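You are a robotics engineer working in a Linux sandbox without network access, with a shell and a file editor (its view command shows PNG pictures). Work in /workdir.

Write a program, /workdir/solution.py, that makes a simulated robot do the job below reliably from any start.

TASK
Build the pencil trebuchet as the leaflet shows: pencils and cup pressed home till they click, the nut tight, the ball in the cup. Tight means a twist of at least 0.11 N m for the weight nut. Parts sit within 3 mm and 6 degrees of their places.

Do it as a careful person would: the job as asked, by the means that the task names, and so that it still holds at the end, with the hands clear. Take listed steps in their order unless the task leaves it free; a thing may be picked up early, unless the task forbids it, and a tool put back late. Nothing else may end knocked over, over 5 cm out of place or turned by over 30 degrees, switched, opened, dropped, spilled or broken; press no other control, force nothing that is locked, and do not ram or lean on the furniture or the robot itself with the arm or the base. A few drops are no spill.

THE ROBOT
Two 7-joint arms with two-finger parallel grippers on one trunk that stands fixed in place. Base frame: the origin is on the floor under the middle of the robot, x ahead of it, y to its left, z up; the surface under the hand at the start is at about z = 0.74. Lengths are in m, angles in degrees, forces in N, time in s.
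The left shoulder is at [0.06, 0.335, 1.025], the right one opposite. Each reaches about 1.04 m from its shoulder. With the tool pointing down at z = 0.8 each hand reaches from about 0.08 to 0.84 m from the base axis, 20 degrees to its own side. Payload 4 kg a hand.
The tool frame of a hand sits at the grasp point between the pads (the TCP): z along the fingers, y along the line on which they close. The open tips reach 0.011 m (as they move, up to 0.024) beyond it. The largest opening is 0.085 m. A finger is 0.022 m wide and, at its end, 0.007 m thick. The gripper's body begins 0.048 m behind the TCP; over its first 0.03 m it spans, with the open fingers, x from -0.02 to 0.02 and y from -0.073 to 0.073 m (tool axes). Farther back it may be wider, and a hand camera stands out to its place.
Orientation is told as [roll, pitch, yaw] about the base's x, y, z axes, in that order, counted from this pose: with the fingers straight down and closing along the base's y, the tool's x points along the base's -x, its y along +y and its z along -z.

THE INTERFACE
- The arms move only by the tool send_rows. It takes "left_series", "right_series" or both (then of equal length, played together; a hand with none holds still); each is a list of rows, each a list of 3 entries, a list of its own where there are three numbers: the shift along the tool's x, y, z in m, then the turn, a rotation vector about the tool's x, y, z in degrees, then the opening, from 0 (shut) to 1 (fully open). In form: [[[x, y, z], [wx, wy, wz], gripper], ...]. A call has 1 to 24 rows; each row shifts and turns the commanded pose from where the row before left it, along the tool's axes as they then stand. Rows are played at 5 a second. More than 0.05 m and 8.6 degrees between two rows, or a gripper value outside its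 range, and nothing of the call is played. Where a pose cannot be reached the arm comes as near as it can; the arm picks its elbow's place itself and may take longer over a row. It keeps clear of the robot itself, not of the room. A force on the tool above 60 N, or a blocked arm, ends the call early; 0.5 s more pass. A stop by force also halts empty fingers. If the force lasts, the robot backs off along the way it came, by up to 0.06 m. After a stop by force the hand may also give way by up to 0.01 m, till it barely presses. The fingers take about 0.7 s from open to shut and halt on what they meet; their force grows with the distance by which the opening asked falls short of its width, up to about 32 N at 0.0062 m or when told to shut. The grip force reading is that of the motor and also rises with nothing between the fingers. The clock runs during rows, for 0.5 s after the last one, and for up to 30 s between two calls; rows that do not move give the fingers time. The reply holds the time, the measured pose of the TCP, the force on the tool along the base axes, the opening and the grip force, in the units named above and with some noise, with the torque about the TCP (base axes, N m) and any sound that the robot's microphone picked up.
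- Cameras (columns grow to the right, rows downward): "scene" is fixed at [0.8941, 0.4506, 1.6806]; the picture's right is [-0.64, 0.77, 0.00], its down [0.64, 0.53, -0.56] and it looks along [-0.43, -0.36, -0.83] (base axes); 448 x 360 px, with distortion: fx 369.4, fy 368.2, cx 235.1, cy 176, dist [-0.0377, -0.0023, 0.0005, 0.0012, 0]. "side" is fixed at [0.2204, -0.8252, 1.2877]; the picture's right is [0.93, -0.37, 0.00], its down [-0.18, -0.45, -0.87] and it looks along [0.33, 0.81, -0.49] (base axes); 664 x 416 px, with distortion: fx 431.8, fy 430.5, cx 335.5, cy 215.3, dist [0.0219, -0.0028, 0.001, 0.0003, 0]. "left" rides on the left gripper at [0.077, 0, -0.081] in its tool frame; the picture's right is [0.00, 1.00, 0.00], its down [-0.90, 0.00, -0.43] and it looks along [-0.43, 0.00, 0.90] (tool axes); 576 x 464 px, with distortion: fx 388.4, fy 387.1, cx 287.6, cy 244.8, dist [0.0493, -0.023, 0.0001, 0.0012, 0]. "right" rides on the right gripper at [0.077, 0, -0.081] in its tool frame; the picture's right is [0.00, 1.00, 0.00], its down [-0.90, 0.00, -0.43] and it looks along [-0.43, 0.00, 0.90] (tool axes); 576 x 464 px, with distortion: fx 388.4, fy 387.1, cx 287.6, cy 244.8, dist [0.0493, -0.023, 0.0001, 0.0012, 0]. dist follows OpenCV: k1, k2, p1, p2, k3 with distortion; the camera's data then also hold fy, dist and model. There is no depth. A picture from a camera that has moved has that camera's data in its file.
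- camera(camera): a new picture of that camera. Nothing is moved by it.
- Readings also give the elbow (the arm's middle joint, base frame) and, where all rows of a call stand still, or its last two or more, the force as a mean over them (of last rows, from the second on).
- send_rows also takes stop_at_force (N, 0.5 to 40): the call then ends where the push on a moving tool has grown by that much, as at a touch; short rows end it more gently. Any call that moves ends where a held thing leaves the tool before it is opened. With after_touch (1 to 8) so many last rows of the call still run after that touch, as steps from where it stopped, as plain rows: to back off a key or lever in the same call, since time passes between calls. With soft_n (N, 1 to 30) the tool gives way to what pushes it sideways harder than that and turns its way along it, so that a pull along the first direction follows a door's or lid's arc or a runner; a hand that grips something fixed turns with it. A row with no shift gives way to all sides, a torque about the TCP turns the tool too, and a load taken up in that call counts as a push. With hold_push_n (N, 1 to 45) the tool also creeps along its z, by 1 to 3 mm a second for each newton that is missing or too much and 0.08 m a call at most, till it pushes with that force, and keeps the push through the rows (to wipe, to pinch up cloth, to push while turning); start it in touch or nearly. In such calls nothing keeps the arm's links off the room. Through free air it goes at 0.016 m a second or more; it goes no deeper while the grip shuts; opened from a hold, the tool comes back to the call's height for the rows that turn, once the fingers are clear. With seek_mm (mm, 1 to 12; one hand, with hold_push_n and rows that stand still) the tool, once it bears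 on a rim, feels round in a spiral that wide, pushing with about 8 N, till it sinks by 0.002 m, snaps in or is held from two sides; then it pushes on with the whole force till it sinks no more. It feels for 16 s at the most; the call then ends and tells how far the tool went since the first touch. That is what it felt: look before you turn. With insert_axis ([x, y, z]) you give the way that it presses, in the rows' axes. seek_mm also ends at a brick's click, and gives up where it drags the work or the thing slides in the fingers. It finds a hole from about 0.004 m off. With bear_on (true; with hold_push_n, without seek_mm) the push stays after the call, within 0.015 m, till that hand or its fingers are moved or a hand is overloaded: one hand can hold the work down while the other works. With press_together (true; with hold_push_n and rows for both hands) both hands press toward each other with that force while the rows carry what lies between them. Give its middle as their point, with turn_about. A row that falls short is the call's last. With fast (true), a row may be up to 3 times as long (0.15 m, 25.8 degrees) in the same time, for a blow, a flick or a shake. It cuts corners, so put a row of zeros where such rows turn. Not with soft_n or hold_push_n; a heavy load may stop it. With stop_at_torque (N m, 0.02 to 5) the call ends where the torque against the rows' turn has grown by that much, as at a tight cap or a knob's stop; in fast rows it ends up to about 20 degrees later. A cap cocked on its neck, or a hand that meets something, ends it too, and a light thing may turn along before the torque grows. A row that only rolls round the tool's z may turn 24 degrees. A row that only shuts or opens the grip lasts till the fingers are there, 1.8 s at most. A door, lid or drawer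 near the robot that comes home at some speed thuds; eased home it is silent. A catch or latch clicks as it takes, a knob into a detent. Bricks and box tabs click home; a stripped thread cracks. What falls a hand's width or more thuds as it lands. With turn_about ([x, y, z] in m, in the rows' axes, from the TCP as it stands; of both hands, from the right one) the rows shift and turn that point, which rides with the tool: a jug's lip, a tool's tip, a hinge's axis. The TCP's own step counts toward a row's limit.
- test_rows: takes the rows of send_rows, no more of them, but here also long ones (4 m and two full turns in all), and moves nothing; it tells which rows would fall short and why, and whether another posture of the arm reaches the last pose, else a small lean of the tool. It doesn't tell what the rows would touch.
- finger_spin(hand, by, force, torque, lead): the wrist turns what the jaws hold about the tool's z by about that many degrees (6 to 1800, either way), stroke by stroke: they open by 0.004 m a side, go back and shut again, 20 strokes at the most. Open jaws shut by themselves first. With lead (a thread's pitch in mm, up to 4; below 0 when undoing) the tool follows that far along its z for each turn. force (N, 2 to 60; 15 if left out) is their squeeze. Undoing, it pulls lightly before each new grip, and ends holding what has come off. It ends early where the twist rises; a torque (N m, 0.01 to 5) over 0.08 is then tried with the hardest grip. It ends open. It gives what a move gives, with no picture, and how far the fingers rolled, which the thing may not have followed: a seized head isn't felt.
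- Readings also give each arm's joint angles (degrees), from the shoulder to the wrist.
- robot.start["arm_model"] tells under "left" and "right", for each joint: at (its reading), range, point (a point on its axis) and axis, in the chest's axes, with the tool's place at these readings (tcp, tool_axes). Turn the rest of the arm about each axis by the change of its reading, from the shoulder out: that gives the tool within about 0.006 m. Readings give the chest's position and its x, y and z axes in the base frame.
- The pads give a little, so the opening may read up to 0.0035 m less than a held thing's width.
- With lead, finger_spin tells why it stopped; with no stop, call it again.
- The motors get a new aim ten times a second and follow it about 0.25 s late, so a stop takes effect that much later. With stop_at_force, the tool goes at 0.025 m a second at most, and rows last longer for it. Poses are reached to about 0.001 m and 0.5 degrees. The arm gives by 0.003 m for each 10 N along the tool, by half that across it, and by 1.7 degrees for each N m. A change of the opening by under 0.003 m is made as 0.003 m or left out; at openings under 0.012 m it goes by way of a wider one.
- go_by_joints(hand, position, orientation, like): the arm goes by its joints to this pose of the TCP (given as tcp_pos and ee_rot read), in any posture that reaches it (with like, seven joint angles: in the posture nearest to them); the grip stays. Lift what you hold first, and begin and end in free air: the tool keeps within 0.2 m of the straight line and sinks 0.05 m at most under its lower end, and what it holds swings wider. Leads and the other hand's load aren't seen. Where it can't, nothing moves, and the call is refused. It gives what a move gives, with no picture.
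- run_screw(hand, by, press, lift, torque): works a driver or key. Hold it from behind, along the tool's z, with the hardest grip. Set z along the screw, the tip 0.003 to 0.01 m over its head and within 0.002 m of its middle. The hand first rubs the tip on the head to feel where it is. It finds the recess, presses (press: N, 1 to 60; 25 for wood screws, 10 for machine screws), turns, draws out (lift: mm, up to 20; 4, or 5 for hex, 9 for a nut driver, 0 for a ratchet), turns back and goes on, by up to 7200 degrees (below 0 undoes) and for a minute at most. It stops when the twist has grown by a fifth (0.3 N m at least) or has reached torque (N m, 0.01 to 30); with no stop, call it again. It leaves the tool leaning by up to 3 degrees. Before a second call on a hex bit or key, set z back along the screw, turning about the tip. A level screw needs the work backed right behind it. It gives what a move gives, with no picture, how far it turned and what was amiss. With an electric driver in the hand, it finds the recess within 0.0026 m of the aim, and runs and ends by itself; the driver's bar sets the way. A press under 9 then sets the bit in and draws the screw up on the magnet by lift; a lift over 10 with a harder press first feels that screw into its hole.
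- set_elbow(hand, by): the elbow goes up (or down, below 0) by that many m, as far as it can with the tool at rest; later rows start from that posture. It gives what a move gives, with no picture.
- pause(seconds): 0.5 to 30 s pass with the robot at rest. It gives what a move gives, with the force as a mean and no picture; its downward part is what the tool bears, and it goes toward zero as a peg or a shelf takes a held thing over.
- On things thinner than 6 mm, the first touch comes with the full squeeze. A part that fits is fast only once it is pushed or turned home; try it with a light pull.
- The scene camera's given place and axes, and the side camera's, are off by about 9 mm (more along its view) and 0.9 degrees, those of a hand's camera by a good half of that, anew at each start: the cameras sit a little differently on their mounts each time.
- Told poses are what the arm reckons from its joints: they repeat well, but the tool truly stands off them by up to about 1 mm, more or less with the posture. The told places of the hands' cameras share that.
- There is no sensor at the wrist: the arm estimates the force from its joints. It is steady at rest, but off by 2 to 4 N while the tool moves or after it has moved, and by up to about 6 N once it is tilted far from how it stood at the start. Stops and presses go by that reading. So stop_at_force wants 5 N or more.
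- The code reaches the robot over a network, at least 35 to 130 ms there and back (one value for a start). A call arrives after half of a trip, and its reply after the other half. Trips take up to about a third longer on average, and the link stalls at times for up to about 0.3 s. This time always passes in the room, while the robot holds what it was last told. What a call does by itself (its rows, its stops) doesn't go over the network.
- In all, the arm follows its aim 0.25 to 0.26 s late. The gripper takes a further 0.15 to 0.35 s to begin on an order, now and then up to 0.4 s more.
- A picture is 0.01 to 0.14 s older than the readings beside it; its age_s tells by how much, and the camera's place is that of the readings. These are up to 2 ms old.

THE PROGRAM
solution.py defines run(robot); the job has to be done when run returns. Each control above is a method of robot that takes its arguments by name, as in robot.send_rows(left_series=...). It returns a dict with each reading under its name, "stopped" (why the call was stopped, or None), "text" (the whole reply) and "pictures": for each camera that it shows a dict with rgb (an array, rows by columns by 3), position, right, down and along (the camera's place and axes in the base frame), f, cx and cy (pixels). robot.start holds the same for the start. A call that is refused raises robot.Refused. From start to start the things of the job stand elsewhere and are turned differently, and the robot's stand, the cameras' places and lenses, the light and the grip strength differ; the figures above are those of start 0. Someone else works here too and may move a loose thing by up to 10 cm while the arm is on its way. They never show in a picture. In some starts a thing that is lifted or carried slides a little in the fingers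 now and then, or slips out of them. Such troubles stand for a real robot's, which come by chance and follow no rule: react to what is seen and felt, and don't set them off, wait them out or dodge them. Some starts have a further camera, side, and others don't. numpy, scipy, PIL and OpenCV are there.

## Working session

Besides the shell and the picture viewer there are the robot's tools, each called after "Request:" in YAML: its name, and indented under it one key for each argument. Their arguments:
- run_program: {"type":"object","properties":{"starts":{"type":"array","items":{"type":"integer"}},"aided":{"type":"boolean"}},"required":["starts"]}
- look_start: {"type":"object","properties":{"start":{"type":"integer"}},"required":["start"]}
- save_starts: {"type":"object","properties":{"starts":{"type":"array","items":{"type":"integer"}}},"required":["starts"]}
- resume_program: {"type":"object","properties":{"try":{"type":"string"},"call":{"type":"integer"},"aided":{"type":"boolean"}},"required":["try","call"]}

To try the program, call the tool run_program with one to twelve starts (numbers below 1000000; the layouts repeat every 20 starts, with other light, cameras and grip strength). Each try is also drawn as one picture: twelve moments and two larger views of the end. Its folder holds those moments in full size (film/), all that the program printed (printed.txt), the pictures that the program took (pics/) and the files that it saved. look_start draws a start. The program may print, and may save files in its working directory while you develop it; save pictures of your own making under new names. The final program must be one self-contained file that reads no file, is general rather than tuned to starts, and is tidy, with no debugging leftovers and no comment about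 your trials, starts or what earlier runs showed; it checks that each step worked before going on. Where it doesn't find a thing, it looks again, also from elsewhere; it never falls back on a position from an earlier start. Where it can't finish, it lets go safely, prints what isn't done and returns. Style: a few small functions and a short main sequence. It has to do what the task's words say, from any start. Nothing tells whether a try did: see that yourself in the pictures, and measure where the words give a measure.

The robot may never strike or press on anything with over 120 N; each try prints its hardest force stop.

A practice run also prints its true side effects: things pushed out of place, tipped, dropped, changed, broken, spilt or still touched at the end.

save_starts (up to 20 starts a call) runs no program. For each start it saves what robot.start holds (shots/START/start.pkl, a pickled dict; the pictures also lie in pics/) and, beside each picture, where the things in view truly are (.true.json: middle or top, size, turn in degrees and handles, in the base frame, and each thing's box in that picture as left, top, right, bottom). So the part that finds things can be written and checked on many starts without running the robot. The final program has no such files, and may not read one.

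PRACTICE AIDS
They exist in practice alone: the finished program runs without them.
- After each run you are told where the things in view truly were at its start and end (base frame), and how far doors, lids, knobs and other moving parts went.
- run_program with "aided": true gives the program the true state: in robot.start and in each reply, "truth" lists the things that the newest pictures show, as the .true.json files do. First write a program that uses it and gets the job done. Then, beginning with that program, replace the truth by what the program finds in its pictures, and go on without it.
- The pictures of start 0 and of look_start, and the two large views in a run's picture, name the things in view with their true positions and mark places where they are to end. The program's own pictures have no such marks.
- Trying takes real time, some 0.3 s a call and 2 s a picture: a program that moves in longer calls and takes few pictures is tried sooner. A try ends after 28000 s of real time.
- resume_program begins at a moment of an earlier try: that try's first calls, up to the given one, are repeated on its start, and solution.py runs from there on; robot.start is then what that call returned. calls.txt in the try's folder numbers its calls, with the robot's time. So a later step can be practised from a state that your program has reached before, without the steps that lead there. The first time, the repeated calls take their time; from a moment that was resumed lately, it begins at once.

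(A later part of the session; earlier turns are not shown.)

```bash
cat /workdir/src/g_carry.py
```

```text
# ---------------------------------------------------------------- picking and carrying

NO = 50.0
STAND, WIDE = 55, 15  # before a grasp the hand stands this far back, with this much room on each side of the part
FRAME = Shape([box(-35, 90, -55, 55, 0, 225), box(-165, -35, -15, 15, 0, 200)])
SQUEEZE = {'grip': [2], 'cup': [3, 6.5], 'ball': [3, 6.5]}
SOME_TILT, ANY_TILT = (0, -15, 15, -30, 30), range(-135, 136, 15)


def grasps(holds, tilts, offsets=(0,)):
    """Tool poses in a part's frame, each with the width that it holds and its cost. A leaning hand meets the part near
    the pads' lower corner, so that they reach as far down as they can. At 45 degrees either corner may be the lower."""
    found = []
    for (point, width, bites), tilt in product(holds, tilts):
        lean = (tilt + 45) % 90 - 45
        sin, cos = abs(np.sin(np.radians(lean))), np.cos(np.radians(lean))
        if lean == -45:
            spots = [(slide, depth, 3 - depth / 2) for slide in (0, -4, 4, -6.5, 6.5, -8, 8) for depth in (4, 1, -1.2)]
        else:
            spots = [(slide, (bite - (11 - abs(slide)) * sin) / cos, 1.5 * rank + abs(slide) * (not lean) / 2)
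                     for slide in ([2 * np.sign(lean) + lean / 7.5] if lean else offsets) for rank, bite in enumerate(bites)]
        found += [(point @ turn(Y, tilt) @ DOWN @ at(slide, 0, depth - tip(width)), width, cost + abs(tilt) / 12 + width / 20)
                  for slide, depth, cost in spots]
    return found


def stance_cost(hand, poses, width, heights, backs=(0,)):
    """What it costs to stand at each pose with the fingers round a width, and at some distances back from it."""
    strain, slant = hand.strain(poses), angle(poses[:, :3, 2], -Z)
    cost = 3 * strain + slant / 60 + (slant / 40) ** 2 + NO * ((strain > 1) | (slant > 62))
    for back in backs:
        tips, body = envelope(round(width), min(WIDE, (85 - round(width)) / 2) if back == STAND else ROOM)
        for points, low, margins in ((tips, 0.6, (2, 5)), (body, 4.0, (7, 14))):
            left = np.flatnonzero(cost < NO)
            placed = apply(poses[left].astype(np.float32), (points - back * Z).astype(np.float32))
            cost[left] += NO * (heights.gap(placed, margins[0]) < low) + 2 * (heights.gap(placed, margins[1]) < low) * (back == 0)
    return cost


def ways_to_take(hands, part, choices, heights):
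    """The grasps in which the part can be taken, cheapest first: the cost, the hand, the grasp and its width."""
    turns, ways = SYMMETRY[part.kind], []
    for grasp, width, cost in choices:
        for hand in hands:
            taking = stance_cost(hand, combine(part.pose, turns, grasp), width, heights, (0, 20, STAND))
            if taking.min() < NO:
                ways.append((cost + taking.min(), hand, turns[taking.argmin()] @ grasp, width))
    return sorted(ways, key=lambda way: way[0])


def plan(part, ways, goals, heights):
    """The cheapest of the ways that also brings the part to a goal: its cost, the hand, the grasp, its width and the goal."""
    best, turns = (NO, None, None, None, None), SYMMETRY[part.kind]
    for cost, hand, grasp, width in ways:
        if cost < best[0]:
            giving = stance_cost(hand, combine(goals, turns, grasp), width, heights)
            best = min(best, (cost + giving.min(), hand, grasp, width, goals[giving.argmin() // len(turns)]), key=lambda o: o[0])
    return best


def sight(cell, view, part):
    """Corrects a loose part's place as this camera sees it, and tells whether it was there."""
    view.covers = cell.neighbours(part)
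    move, merit = locate(view, [part], [3, 3, 0.3, 0.1, 0.1, 3], 8)
    if merit < (0.42 if view.colour_share(part.kind, move @ part.pose) > 0.3 else 0.62):
        return False
    part.pose = part.origin = move @ part.pose
    return True


def stand_before(cell, hand, tool, width):
    hand.opening = min(width + 2 * WIDE, 85)
    hand.travel(tool @ at(z=-STAND), cell.room_for(hand))


def approach(cell, hand, part, grasp, width):
    """Brings the open hand before the part and finds the tool's pose at it. A part that is hidden from there is seen from above first."""
    planned, points = part.pose @ grasp, apply(part.pose, part.shape.points)
    hidden = unseen(cell.neighbours(part), points, (planned @ at(z=-STAND) @ hand.mount)[:3, 3]).mean() > 0.35
    if not hidden:
        stand_before(cell, hand, planned, width)
    if not sight(cell, cell.look_at(hand, part.middle, 150 + part.shape.radius) if hidden else hand.look(), part):
        cell.lose(part)
        hand.shunned.append(planned)
        raise Trouble(f'the {part.kind} is not where it was')
    tool = part.pose @ grasp
    if apart(tool @ at(z=-100), planned @ at(z=-100)) > 6 and stance_cost(hand, tool[None], width, cell.heights(part), (0, 20))[0] >= NO:
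        raise Trouble(f'the {part.kind} needs another grasp')
    if hidden:
        stand_before(cell, hand, tool, width)
    return tool


def reach_in(hand, tool):
    hand.settle(tool @ at(z=-35), way=-tool[:3, 2])
    if hand.move(shift(tool[:3, 2] * ((tool - hand.pose)[:3, 3] @ tool[:3, 2])) @ hand.aim, 4, stop_at_force=8):
        raise Trouble('the fingers met something on their way in')


def close_on(hand, kind, width):
    """Grips a part. A delicate one is squeezed no more than a firm hold needs."""
    for _ in range(3):
        for by in SQUEEZE.get(kind, [width]):
            hand.squeeze(width - by)
            if hand.grip > 12:
                break
        if hand.grip > 1 and -5 < hand.width - width < 2:
            return
        hand.squeeze(width + 2 * ROOM)
    raise Trouble(f'the fingers missed the {kind}')


def pick(cell, hand, part, grasp, width):
    tool = approach(cell, hand, part, grasp, width)
    cell.lose(part)
    hand.opening, hand.busy, hand.ready, hand.clicked = width + 2 * ROOM, True, False, False
    hand.shunned.append(tool)
    reach_in(hand, tool)
    if part.kind == 'pencil' and part.pose[2, 2] < 0.5:  # it slips from under the tips unless they are on the ground
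        hand.move(at(z=-4.8) @ hand.aim, 1.2, stop_at_force=6)
    close_on(hand, part.kind, width)
    hand.shunned.pop()
    held = inv(hand.pose) @ part.pose
    hand.part, hand.held, hand.busy, cell.lost = part, at(y=-(held @ grasp)[1, 3]) @ held, False, None


def check_hold(view, hand):
    """Corrects the held part's pose in the fingers."""
    move, merit = follow(view, hand.part, hand.pose)
    if merit < (0.3 if hand.part.kind in ('grip', 'prop') else 0.42):
        raise Trouble(f'the {hand.part.kind} sits badly in the fingers')
    hand.part.pose = move @ hand.part.pose
    hand.held = inv(hand.pose) @ hand.part.pose


def best_turn(cell, hand, goal):
    """The goal, turned so that the hand can bring its part there most easily."""
    goals = combine(goal, SYMMETRY[hand.part.kind])
    tools = goals @ inv(hand.held)
    cost = stance_cost(hand, tools, hand.width, cell.room_for(hand))
    for nut in cell.work('nut'):  # the other hand needs room over it
        cost += 10 * (np.linalg.norm((apply(tools, BULK.points) - nut.middle)[..., :2], axis=-1).min(1) < 100)
    return goals[np.argmin(cost + abs(hand.posture(tools)[2] - hand.posture(hand.aim)[2]) / 150)]


def lower(hand, height, force=6, step=2.4):
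    """Lowers the held part to a height. Tells whether a touch ended that."""
    return hand.move(at(z=height - hand.part.pose[2, 3]) @ hand.aim, step, stop_at_force=force)


def hand_over(cell, hand):
    """From here on the held part is not to be lifted. It counts as lost till it is seen again."""
    cell.lost, hand.part, hand.busy = hand.part or cell.lost, None, True


def let_go(cell, hand):
    hand_over(cell, hand)
    hand.squeeze(min(max(hand.width + 2 * ROOM + 2, hand.opening), 85))
    hand.move(hand.aim @ at(z=-45), 12)
    hand.busy = False


def put_down(cell, hand, goal):
    part, heights = hand.part, cell.room_for(hand)
    hand.travel(at(z=40) @ goal @ inv(hand.held), heights)
    hand.settle(at(z=30) @ goal @ inv(hand.held))
    lower(hand, goal[2, 3] + 2, step=4) or lower(hand, goal[2, 3] - 2, step=1.2)
    let_go(cell, hand)
    part.pose, part.origin, part.sure = goal, goal, False
    cell.loose, cell.lost = cell.loose + [part], None


def free_places(cell, part, rests, *teams):
    """Poses in which a part could be left, spot by spot, on level ground about the trays and handy for a hand of each team."""
    heights = cell.heights(part, [Thing('frame', cell.fixtures['base'].pose, FRAME)])
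    rests = np.array([at(z=-apply(T, part.shape.points)[:, 2].min()) @ T for T in rests @ shift(-part.shape.middle)])
    outline = apply(rests, part.shape.sample(70)) * [1, 1, 0]
    spots = cell.middle + np.r_[grid(140, 360, 20), grid(200, 180, 20) + [60, 320, 0]]
    spots[:, 2] = heights.under(spots)
    floor = heights.under(spots[:, None, None] + outline + 6 * unit(outline)).min(-1)
    free = heights.under(spots[:, None, None] + outline, 16).max(-1) < np.minimum(floor + 1, TABLE + 11)
    free &= spots[:, :1] + outline[..., 0].min(1) > cell.middle[0] - 190 + part.shape.radius / 5
    tools = shift(spots + 25 * Z) @ turn(Z, 180) @ DOWN
    cost = 4 * np.max([np.min([hand.strain(tools) for hand in hands], 0) for hands in teams], 0)
    cost += np.linalg.norm(spots - part.middle, axis=1) / 200 + np.maximum(330 - spots[:, 0], 0) / 40
    cost += (heights.under(spots, 50) > TABLE + 23) + 2 * (heights.under(spots, 90) > TABLE + 70)
    chosen = []
    for i in np.argsort(cost):
        if free[i].any() and all(np.linalg.norm(spots[i] - spots[j]) > 35 for j in chosen):
            chosen.append(i)
    return [shift(spots[i]) @ rests[free[i]] for i in chosen[:24]]


def stages(kind):
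    """The rests by way of which a part gets upright, the last one first, each with the grasps that lead on from it."""
    upright = SAME[None] if len(SYMMETRY[kind]) > 8 else turn(Z, np.arange(0, 360, 30)), grasps(HOLDS[kind], [0])
    if kind == 'arm':  # let go on one end of its axle, it rolls upright
        by_axle = grasps(BY_AXLE, [0])
        return [upright, (lying(X, [-50, 50, -62, 62], 30), by_axle), (lying(X, [-146, 146], 15, pitch=-9.5), by_axle)]
    return [upright, (lying(X, [90], 45), grasps(HOLDS[kind], [-45, 45]))][kind == 'pencil':]


def set_aside(cell, part, hands):
    """Moves a part to where these hands can take it well: upright if that can be done, else part of the way there."""
    heights, tilts = cell.heights(part), SOME_TILT + (-60, 60) * (part.kind == 'arm')
    choices = grasps(HOLDS[part.kind], ANY_TILT, (0, -6, 6)) + grasps(SIDE_HOLDS.get(part.kind, []), tilts)
    ways = ways_to_take(cell.hands, part, choices, heights)
    for rests, next_grasps in stages(part.kind) if ways else []:
        options = []
        for rank, goals in enumerate(free_places(cell, part, rests, hands, {way[1] for way in ways})):
            for goal in goals if len(options) < 8 * len(rests) else []:
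                option = plan(part, ways, [goal], heights)
                onward = option[0] < NO and ways_to_take(hands, Thing(part.kind, goal), next_grasps, heights)
                if onward:
                    options.append((option[0] + onward[0][0] + rank / 10, *option[1:]))
        if options:
            _, hand, grasp, width, goal = min(options, key=lambda option: option[0])
            pick(cell, hand, part, grasp, width)
            return put_down(cell, hand, best_turn(cell, hand, goal))
    cell.lose(part)
    raise Trouble(f'the {part.kind} cannot be reached')
```

```bash
cat /workdir/src/h_job.py
```

```text
# ---------------------------------------------------------------- fitting

def align(cell, view, kinds, part):
    """Moves what is known of the work onto the picture, going by parts of these kinds. Tells whether they were seen."""
    marks = cell.work(*kinds)
    view.covers = [part] + [thing for thing in cell.work() if thing not in marks]
    for reach, least in [(5, 0.35), (12, 0.45)]:
        move, merit = locate(view, marks, [3, 3, 0.3, 0.1, 0.1, 0.7], reach)
        if merit > least:
            for thing in cell.work():
                thing.pose = move @ thing.pose
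            return True
    return False


def find_work(cell, hand):
    """Looks for the base round where it stood."""
    base = cell.fixtures['base']
    views = [cell.look_at(hand, base.middle + offset, 460) for offset in (-50 * X, 50 * X)]
    pose, merit = find_fixture(views, base.shape, base.pose, 110)
    move = flat(pose) @ inv(base.pose)
    for thing in cell.work() if merit > 0.3 else []:
        thing.pose = at(z=-move[2, 3]) @ move @ thing.pose
    cell.bumped = False


def place_of(cell, step):
    return cell.work(step.on)[0].pose @ step.place


def line_up(cell, hand, step):
    """Holds the part just over where it enters, true to the work as this camera sees it. Returns the part's place."""
    turned = inv(place_of(cell, step)) @ at(z=-step.short) @ best_turn(cell, hand, at(z=step.short) @ place_of(cell, step))
    tool = at(z=step.entry + step.hover) @ place_of(cell, step) @ turned @ inv(hand.held)
    hand.travel(tool @ shift(step.aside), cell.room_for(hand))
    view = hand.look()
    check_hold(view, hand)
    if not align(cell, view, step.marks, hand.part):
        find_work(cell, hand)
        raise Trouble(f'the place for the {step.kind} was not to be seen')
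    goal = place_of(cell, step) @ turned
    hand.settle(at(z=step.entry + 2.5) @ goal @ inv(hand.held), hand.held[:3, 3])
    return goal


def is_in(cell, hand, step):
    off = (hand.part.pose - place_of(cell, step))[:3, 3]
    return np.linalg.norm(off[:2]) < 5 and off[2] < step.short + step.spare and abs(hand.part.pose[2, 2]) > 0.98


TRIES = [(0, 0), (1, 0), (-1, 0), (0, 1), (0, -1), (2, 0), (-2, 0), (1, 1), (-1, -1), (1, -1), (-1, 1), (3, 0), (-3, 0)]


def set_down(cell, hand, step):
    """Lowers the part onto its seat. Where it stands on the rim it is lifted, and tried a little to each side."""
    level, start = line_up(cell, hand, step)[2, 3], hand.aim
    across = unit(start[:3, 1] * [1, 1, 0])
    for offset in 1.6 * np.array(TRIES[:13 if step.kind == 'pencil' else 5]) @ [np.cross(across, Z), across]:
        if offset.any():
            hand.send(between(hand.aim, start, 4))
            hand.send(shift(offset + np.outer([5, 5, 2.5, 0], Z)) @ start)
        if step.short:
            lower(hand, level + step.short, 10, 4)
        elif not lower(hand, level + 3, step=2.4 if step.entry < 25 else 3.5):
            lower(hand, level - 2.5, step=1.2)
        if is_in(cell, hand, step):
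            return
    raise Trouble(f'the {step.kind} did not go in')


def press(cell, hand, step, force):
    """Pushes the held part down bit by bit till it clicks, stands the whole force or slides in the fingers."""
    home = hand.pose[2, 3] - (hand.part.pose - place_of(cell, step))[2, 3]
    floor = home - 14
    hand_over(cell, hand)
    while not hand.clicked and hand.force[2] < force and hand.pose[2, 3] > floor:
        hand.move(at(z=-1.2) @ hand.aim, 1.2)
        floor = max(floor, hand.pose[2, 3] - 6) if hand.force[2] > 9 else floor
    if not (hand.clicked or hand.force[2] >= force and hand.pose[2, 3] < home + 1):
        raise Trouble(f'the {step.kind} did not click')


def press_pencil(cell, hand, step):
    if is_in(cell, hand, step):
        hand.move(flat(hand.part.pose) @ inv(hand.held), 2)
    else:
        set_down(cell, hand, step)
    press(cell, hand, step, 34)


def screw_on(cell, hand, step):
    """Sets the nut on its thread and turns it till it has stood the twist twice. The hand drifts as it spins, so each
    round begins on the stud's axis."""
    if not is_in(cell, hand, step):
        set_down(cell, hand, step)
    hand_over(cell, hand)
    hand.set_opening(38.0)
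    spot, tight = place_of(cell, step)[:3, 3] + (4.5 + tip(26)) * Z, 0
    for _ in range(10):
        hand.settle(shift(spot) @ flat(at(*-hand.pose[:3, 3]) @ hand.pose @ DOWN) @ DOWN)
        reply = hand.read(hand.robot.finger_spin(hand=hand.name, by=540, force=15, torque=0.15, lead=0.8))
        hand.aim, tight = hand.pose, (tight + 1) * ('torque asked' in reply['text'])
        if tight == 2:
            return
        if hand.width < 20:
            break
    raise Trouble('the nut did not get tight')


def hold_down(cell, hand):
    """Bears on the nut, so that the throwing arm stays on its prop while the cup is pressed on."""
    heights, nut = cell.room_for(hand), cell.work('nut')[0]
    stances = combine(at(z=21.7 + tip(10)), ROUND, DOWN)
    stance = stances[stance_cost(hand, nut.pose @ stances, 10, heights).argmin()]
    hand.opening = 10.0
    hand.travel(at(z=25) @ nut.pose @ stance, heights)
    hand.busy = True
    sight(cell, hand.look(), nut)
    hand.settle(nut.pose @ stance)
    if not hand.move(at(z=-22) @ hand.aim, 1.2, stop_at_force=6):
        raise Trouble('the nut was not felt')
    for _ in range(2):
        hand.move(at(z=0.3 * (hand.force[2] - 34)) @ hand.aim, 1.2)


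def press_cup(cell, hand, step):
    """Presses without a stop at touch, as that would make the other hand give way too."""
    helper, loose = cell.other(hand), not is_in(cell, hand, step)
    if loose:
        line_up(cell, hand, step)
    hold_down(cell, helper)
    if loose:
        hand.move(at(z=line_up(cell, hand, step)[2, 3] + 2.5 - hand.part.pose[2, 3]) @ hand.aim, 1.2)
    press(cell, hand, step, 16)
    let_go(cell, hand)
    helper.move(helper.pose, 3)
    let_go(cell, helper)


def centre_arm(cell):
    """The axle has some play between the blocks. Where the throwing arm has slid aside, the closing fingers bring it back,
    and ease it off the prop for a moment so that it stays there."""
    arm = cell.work('arm')[0]
    ways = ways_to_take(cell.hands, arm, grasps(HOLDS['arm'], (0, -15, 15)), cell.heights(arm))
    for _, hand, grasp, width in ways[:1] * 3:
        stand_before(cell, hand, arm.pose @ grasp, width)
        view = hand.look()
        align(cell, view, ['block'], arm)
        view.covers, arm.pose = cell.work('block', 'weight', 'nut'), cell.fixtures['base'].pose @ PIVOT
        move, merit = locate(view, [arm], [1, 2, 0.3, 0.1, 0.1, 1], 4, arm.pose)
        if merit < 0.35 or abs((inv(arm.pose) @ move @ arm.pose @ np.array([STUD, PEG]))[:, 1, 3]).max() < 1.1:
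            return
        hand.opening, hand.busy = width + 2 * ROOM, True
        reach_in(hand, arm.pose @ grasp)
        hand.squeeze(0)
        hand.send(shift(np.outer([1.5, 3, 3, 3, 1.5, 0], Z)) @ hand.aim)
        let_go(cell, hand)


# Heights over a part's place: where it enters, how far up it may stop and yet be in, and from where it slides down by itself.
Step = namedtuple('Step', 'kind on place entry spare seat marks short hover aside', defaults=(0, 22, 0 * X))
TOP, PIVOT = 159.5, at(z=170.6)

STEPS = [
    *(Step('pencil', 'base', shift(hole) @ at(z=TOP - 175), 15.5, 8, press_pencil, ['base'], hover=8, aside=14 * Y) for hole in HOLES),
    *(Step('grip', 'base', shift(hole) @ at(z=17), TOP, 40, set_down, ['pencil'], short=72) for hole in HOLES),
    *(Step('brace', 'base', at(x, 0, 39.5) @ turn(Z, 90), TOP - 34, 30, set_down, ['pencil'], short=30) for x in (24, -24)),
    *(Step('block', 'base', at(0, y, TOP - 18.3), 18.3, 7, set_down, ['pencil']) for y in (42, -42)),
    Step('prop', 'base', SOCKET @ at(z=-7), 7, 3.5, set_down, ['base']),
    Step('arm', 'base', PIVOT, 12, 3.5, set_down, ['block']),
    *(Step('weight', 'arm', STUD @ at(z=13.8 + 9 * i), 44.6 - 9 * i, 12, set_down, ['arm']) for i in range(3)),
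    Step('nut', 'arm', STUD @ at(z=36.3), 17.6, 13, screw_on, ['arm']),
    Step('cup', 'arm', PEG @ at(z=2.6), 5.1, 2.5, press_cup, ['arm'], aside=-28 * X),
    Step('ball', 'cup', at(z=20), 12, 3.5, set_down, ['cup'], short=12, aside=-28 * X)]


# ---------------------------------------------------------------- the job

def stuck_at_place(cell, step):
    """Looks for a part at or right over its place, and lists it. A pencil or cup that has not clicked may lean."""
    goal, shape = place_of(cell, step), SHAPES[step.kind]
    views = views_of(cell, Thing(step.kind, goal))
    lifts = [1] if step.kind == 'pencil' else np.arange(0, step.entry + 7, 3)
    poses = combine(shift(np.outer(lifts, Z)), goal, turn({'pencil': grid(8, 8, 1), 'cup': grid(40, 40, 8)}.get(step.kind, 0 * Z)))
    poses = sorted(poses, key=lambda T: -sum(view.scan(1.5, shape, T, 0 * Z[None])[0] for view in views))[:12]
    pose, merit = max((refine(views, shape, T, [1.5, 1.5, 1.2, 2, 2, 2], (5, 3, 2, 2)) for T in poses), key=lambda found: found[1])
    part = Thing(step.kind, pose)
    if merit > 0.45 and pose[2, 3] > goal[2, 3] - 2 and is_new(cell, part):
        cell.loose.append(part)
    return part in cell.loose


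def find_again(cell, step):
    """Looks for the part whose pose is in doubt: over its place, where it came from, and then on the table."""
    part = cell.lost
    near_place, near_origin = (np.linalg.norm((pose - part.pose)[:2, 3]) < 60 for pose in (place_of(cell, step), part.origin))
    if not (near_place and stuck_at_place(cell, step) or near_origin and examine(cell, Thing(part.kind, part.origin))):
        search(cell, part.kind, part.middle)
    cell.lost = None


def fetch(cell, step):
    """Takes a part for the step, in a grasp in which it can be fitted, and returns the hand that holds it.
    One that has fallen onto the base comes first, before it is fenced in."""
    goal = at(z=step.short) @ place_of(cell, step)
    hands = [cell.nearest(goal[:3, 3])] if step.kind == 'cup' else cell.hands
    choices = grasps(HOLDS[step.kind], {'pencil': ANY_TILT, 'cup': (0, -15, 15)}.get(step.kind, SOME_TILT))
    for _ in range(12):
        if not any(part.kind == step.kind for part in cell.loose):
            search(cell, step.kind, goal[:3, 3])
        maps = [(part, cell.heights(part)) for part in cell.loose if part.kind == step.kind]
        options = [(plan(part, ways_to_take(hands, part, choices, heights), [goal], heights), part) for part, heights in maps]
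        (cost, hand, grasp, width, _), part = min(options, key=lambda option: option[0][0] - 2 * option[1].sure - 99 * cell.on_base(option[1]))
        if not part.sure:
            cell.lose(part)
            find_again(cell, step)
        elif cost < NO:
            pick(cell, hand, part, grasp, width)
            hand.ready = True
            return hand
        else:
            set_aside(cell, part, hands)
    raise InVain(f'the {step.kind} cannot be taken')


def sits(pose, place):
    off = (pose - place)[:3, 3]
    return np.linalg.norm(off[:2]) < 4.5 and abs(off[2]) < 2.5


def confirm(cell, hand, step):
    """Checks by eye that the part which was let go sits in its place."""
    view, part = hand.look(), Thing(step.kind, place_of(cell, step))
    align(cell, view, step.marks, part)
    view.covers, part.pose = cell.work(), place_of(cell, step)
    move, merit = locate(view, [part], [1, 1, 1, 0.3, 0.3, 0.7], 3)
    if merit < 0.35 or not sits(move @ part.pose, part.pose):
        raise Trouble(f'the {part.kind} is not in its place')
    part.pose = move @ part.pose if part.kind == 'arm' else part.pose
    cell.built, cell.lost = cell.built + [part], None


def put_back(cell):
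    """Returns a part that is held in no fit way to where it came from, or else to a free place."""
    for hand in cell.hands:
        if hand.part and not hand.ready:
            origin = hand.part.origin
            goals = np.concatenate([[origin], *free_places(cell, hand.part, ROUND @ shift(-origin[:3, 3]) @ origin, [hand])])
            cost = stance_cost(hand, at(z=6) @ goals @ inv(hand.held), hand.width, cell.room_for(hand))
            put_down(cell, hand, goals[np.argmin(cost + 9 * (np.arange(len(goals)) > 0))])


def fit_part(step, cell):
    put_back(cell)
    if cell.bumped and not any(hand.part for hand in cell.hands):
        find_work(cell, cell.left)
    if cell.lost:
        find_again(cell, step)
    fast = step.seat is set_down or any(hand.clicked for hand in cell.hands)
    for part in cell.loose:
        if part.kind == step.kind and fast and sits(part.pose, place_of(cell, step)):
            cell.loose.remove(part)
            return cell.built.append(Thing(part.kind, place_of(cell, step)))
    hand = next((hand for hand in cell.hands if hand.part), None) or fetch(cell, step)
    step.seat(cell, hand, step)
    if hand.part or hand.busy:
        let_go(cell, hand)
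    confirm(cell, hand, step)


def clear_hands(cell):
    """Puts down whatever is still held and parks both hands."""
    for hand in cell.hands:
        hand.ready = False
    put_back(cell)
    for hand in cell.hands:
        cell.park(hand)


def back_off(cell):
    """Gets both hands clear of the work. A part that is still held stays in the hand."""
    for hand in sorted(cell.hands, key=lambda hand: not hand.part):
        with suppress(Trouble, hand.robot.Refused):
            if hand.part:
                hand.squeeze(hand.opening)
            if hand.part and hand.grip >= 0.5:
                hand.move(at(z=12) @ hand.aim, 3, stop_at_force=15)
            elif hand.part or hand.busy:
                let_go(cell, hand)


def insist(cell, name, task):
    """Tries till the task is done, and tells whether it is. After every third try a held part is taken anew."""
    tries = 0
    for hand in cell.hands:
        hand.shunned, hand.clicked = [], False
    while tries < 12:
        try:
            task(cell)
            return True
        except Exception as trouble:
            tries += getattr(trouble, 'tries', 1)
            cell.bumped |= isinstance(trouble, Bump)
            print(f'While trying to {name}: {trouble}.')
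            back_off(cell)
            for hand in cell.hands:
                hand.ready &= tries % 3 > 0
    return False


JOB = [('find the parts', survey), *((f'fit the {step.kind}', partial(fit_part, step)) for step in STEPS), ('centre the arm', centre_arm)]


def run(robot):
    cv2.setNumThreads(1)
    cell, todo = Cell(robot), list(JOB)
    while todo and insist(cell, *todo[0]):
        todo.pop(0)
    if not insist(cell, 'clear the hands', clear_hands):
        todo.append(('clear the hands', clear_hands))
    print('Not done: ' + ', '.join(name for name, _ in todo) + '.' if todo else 'The trebuchet is built.')
```

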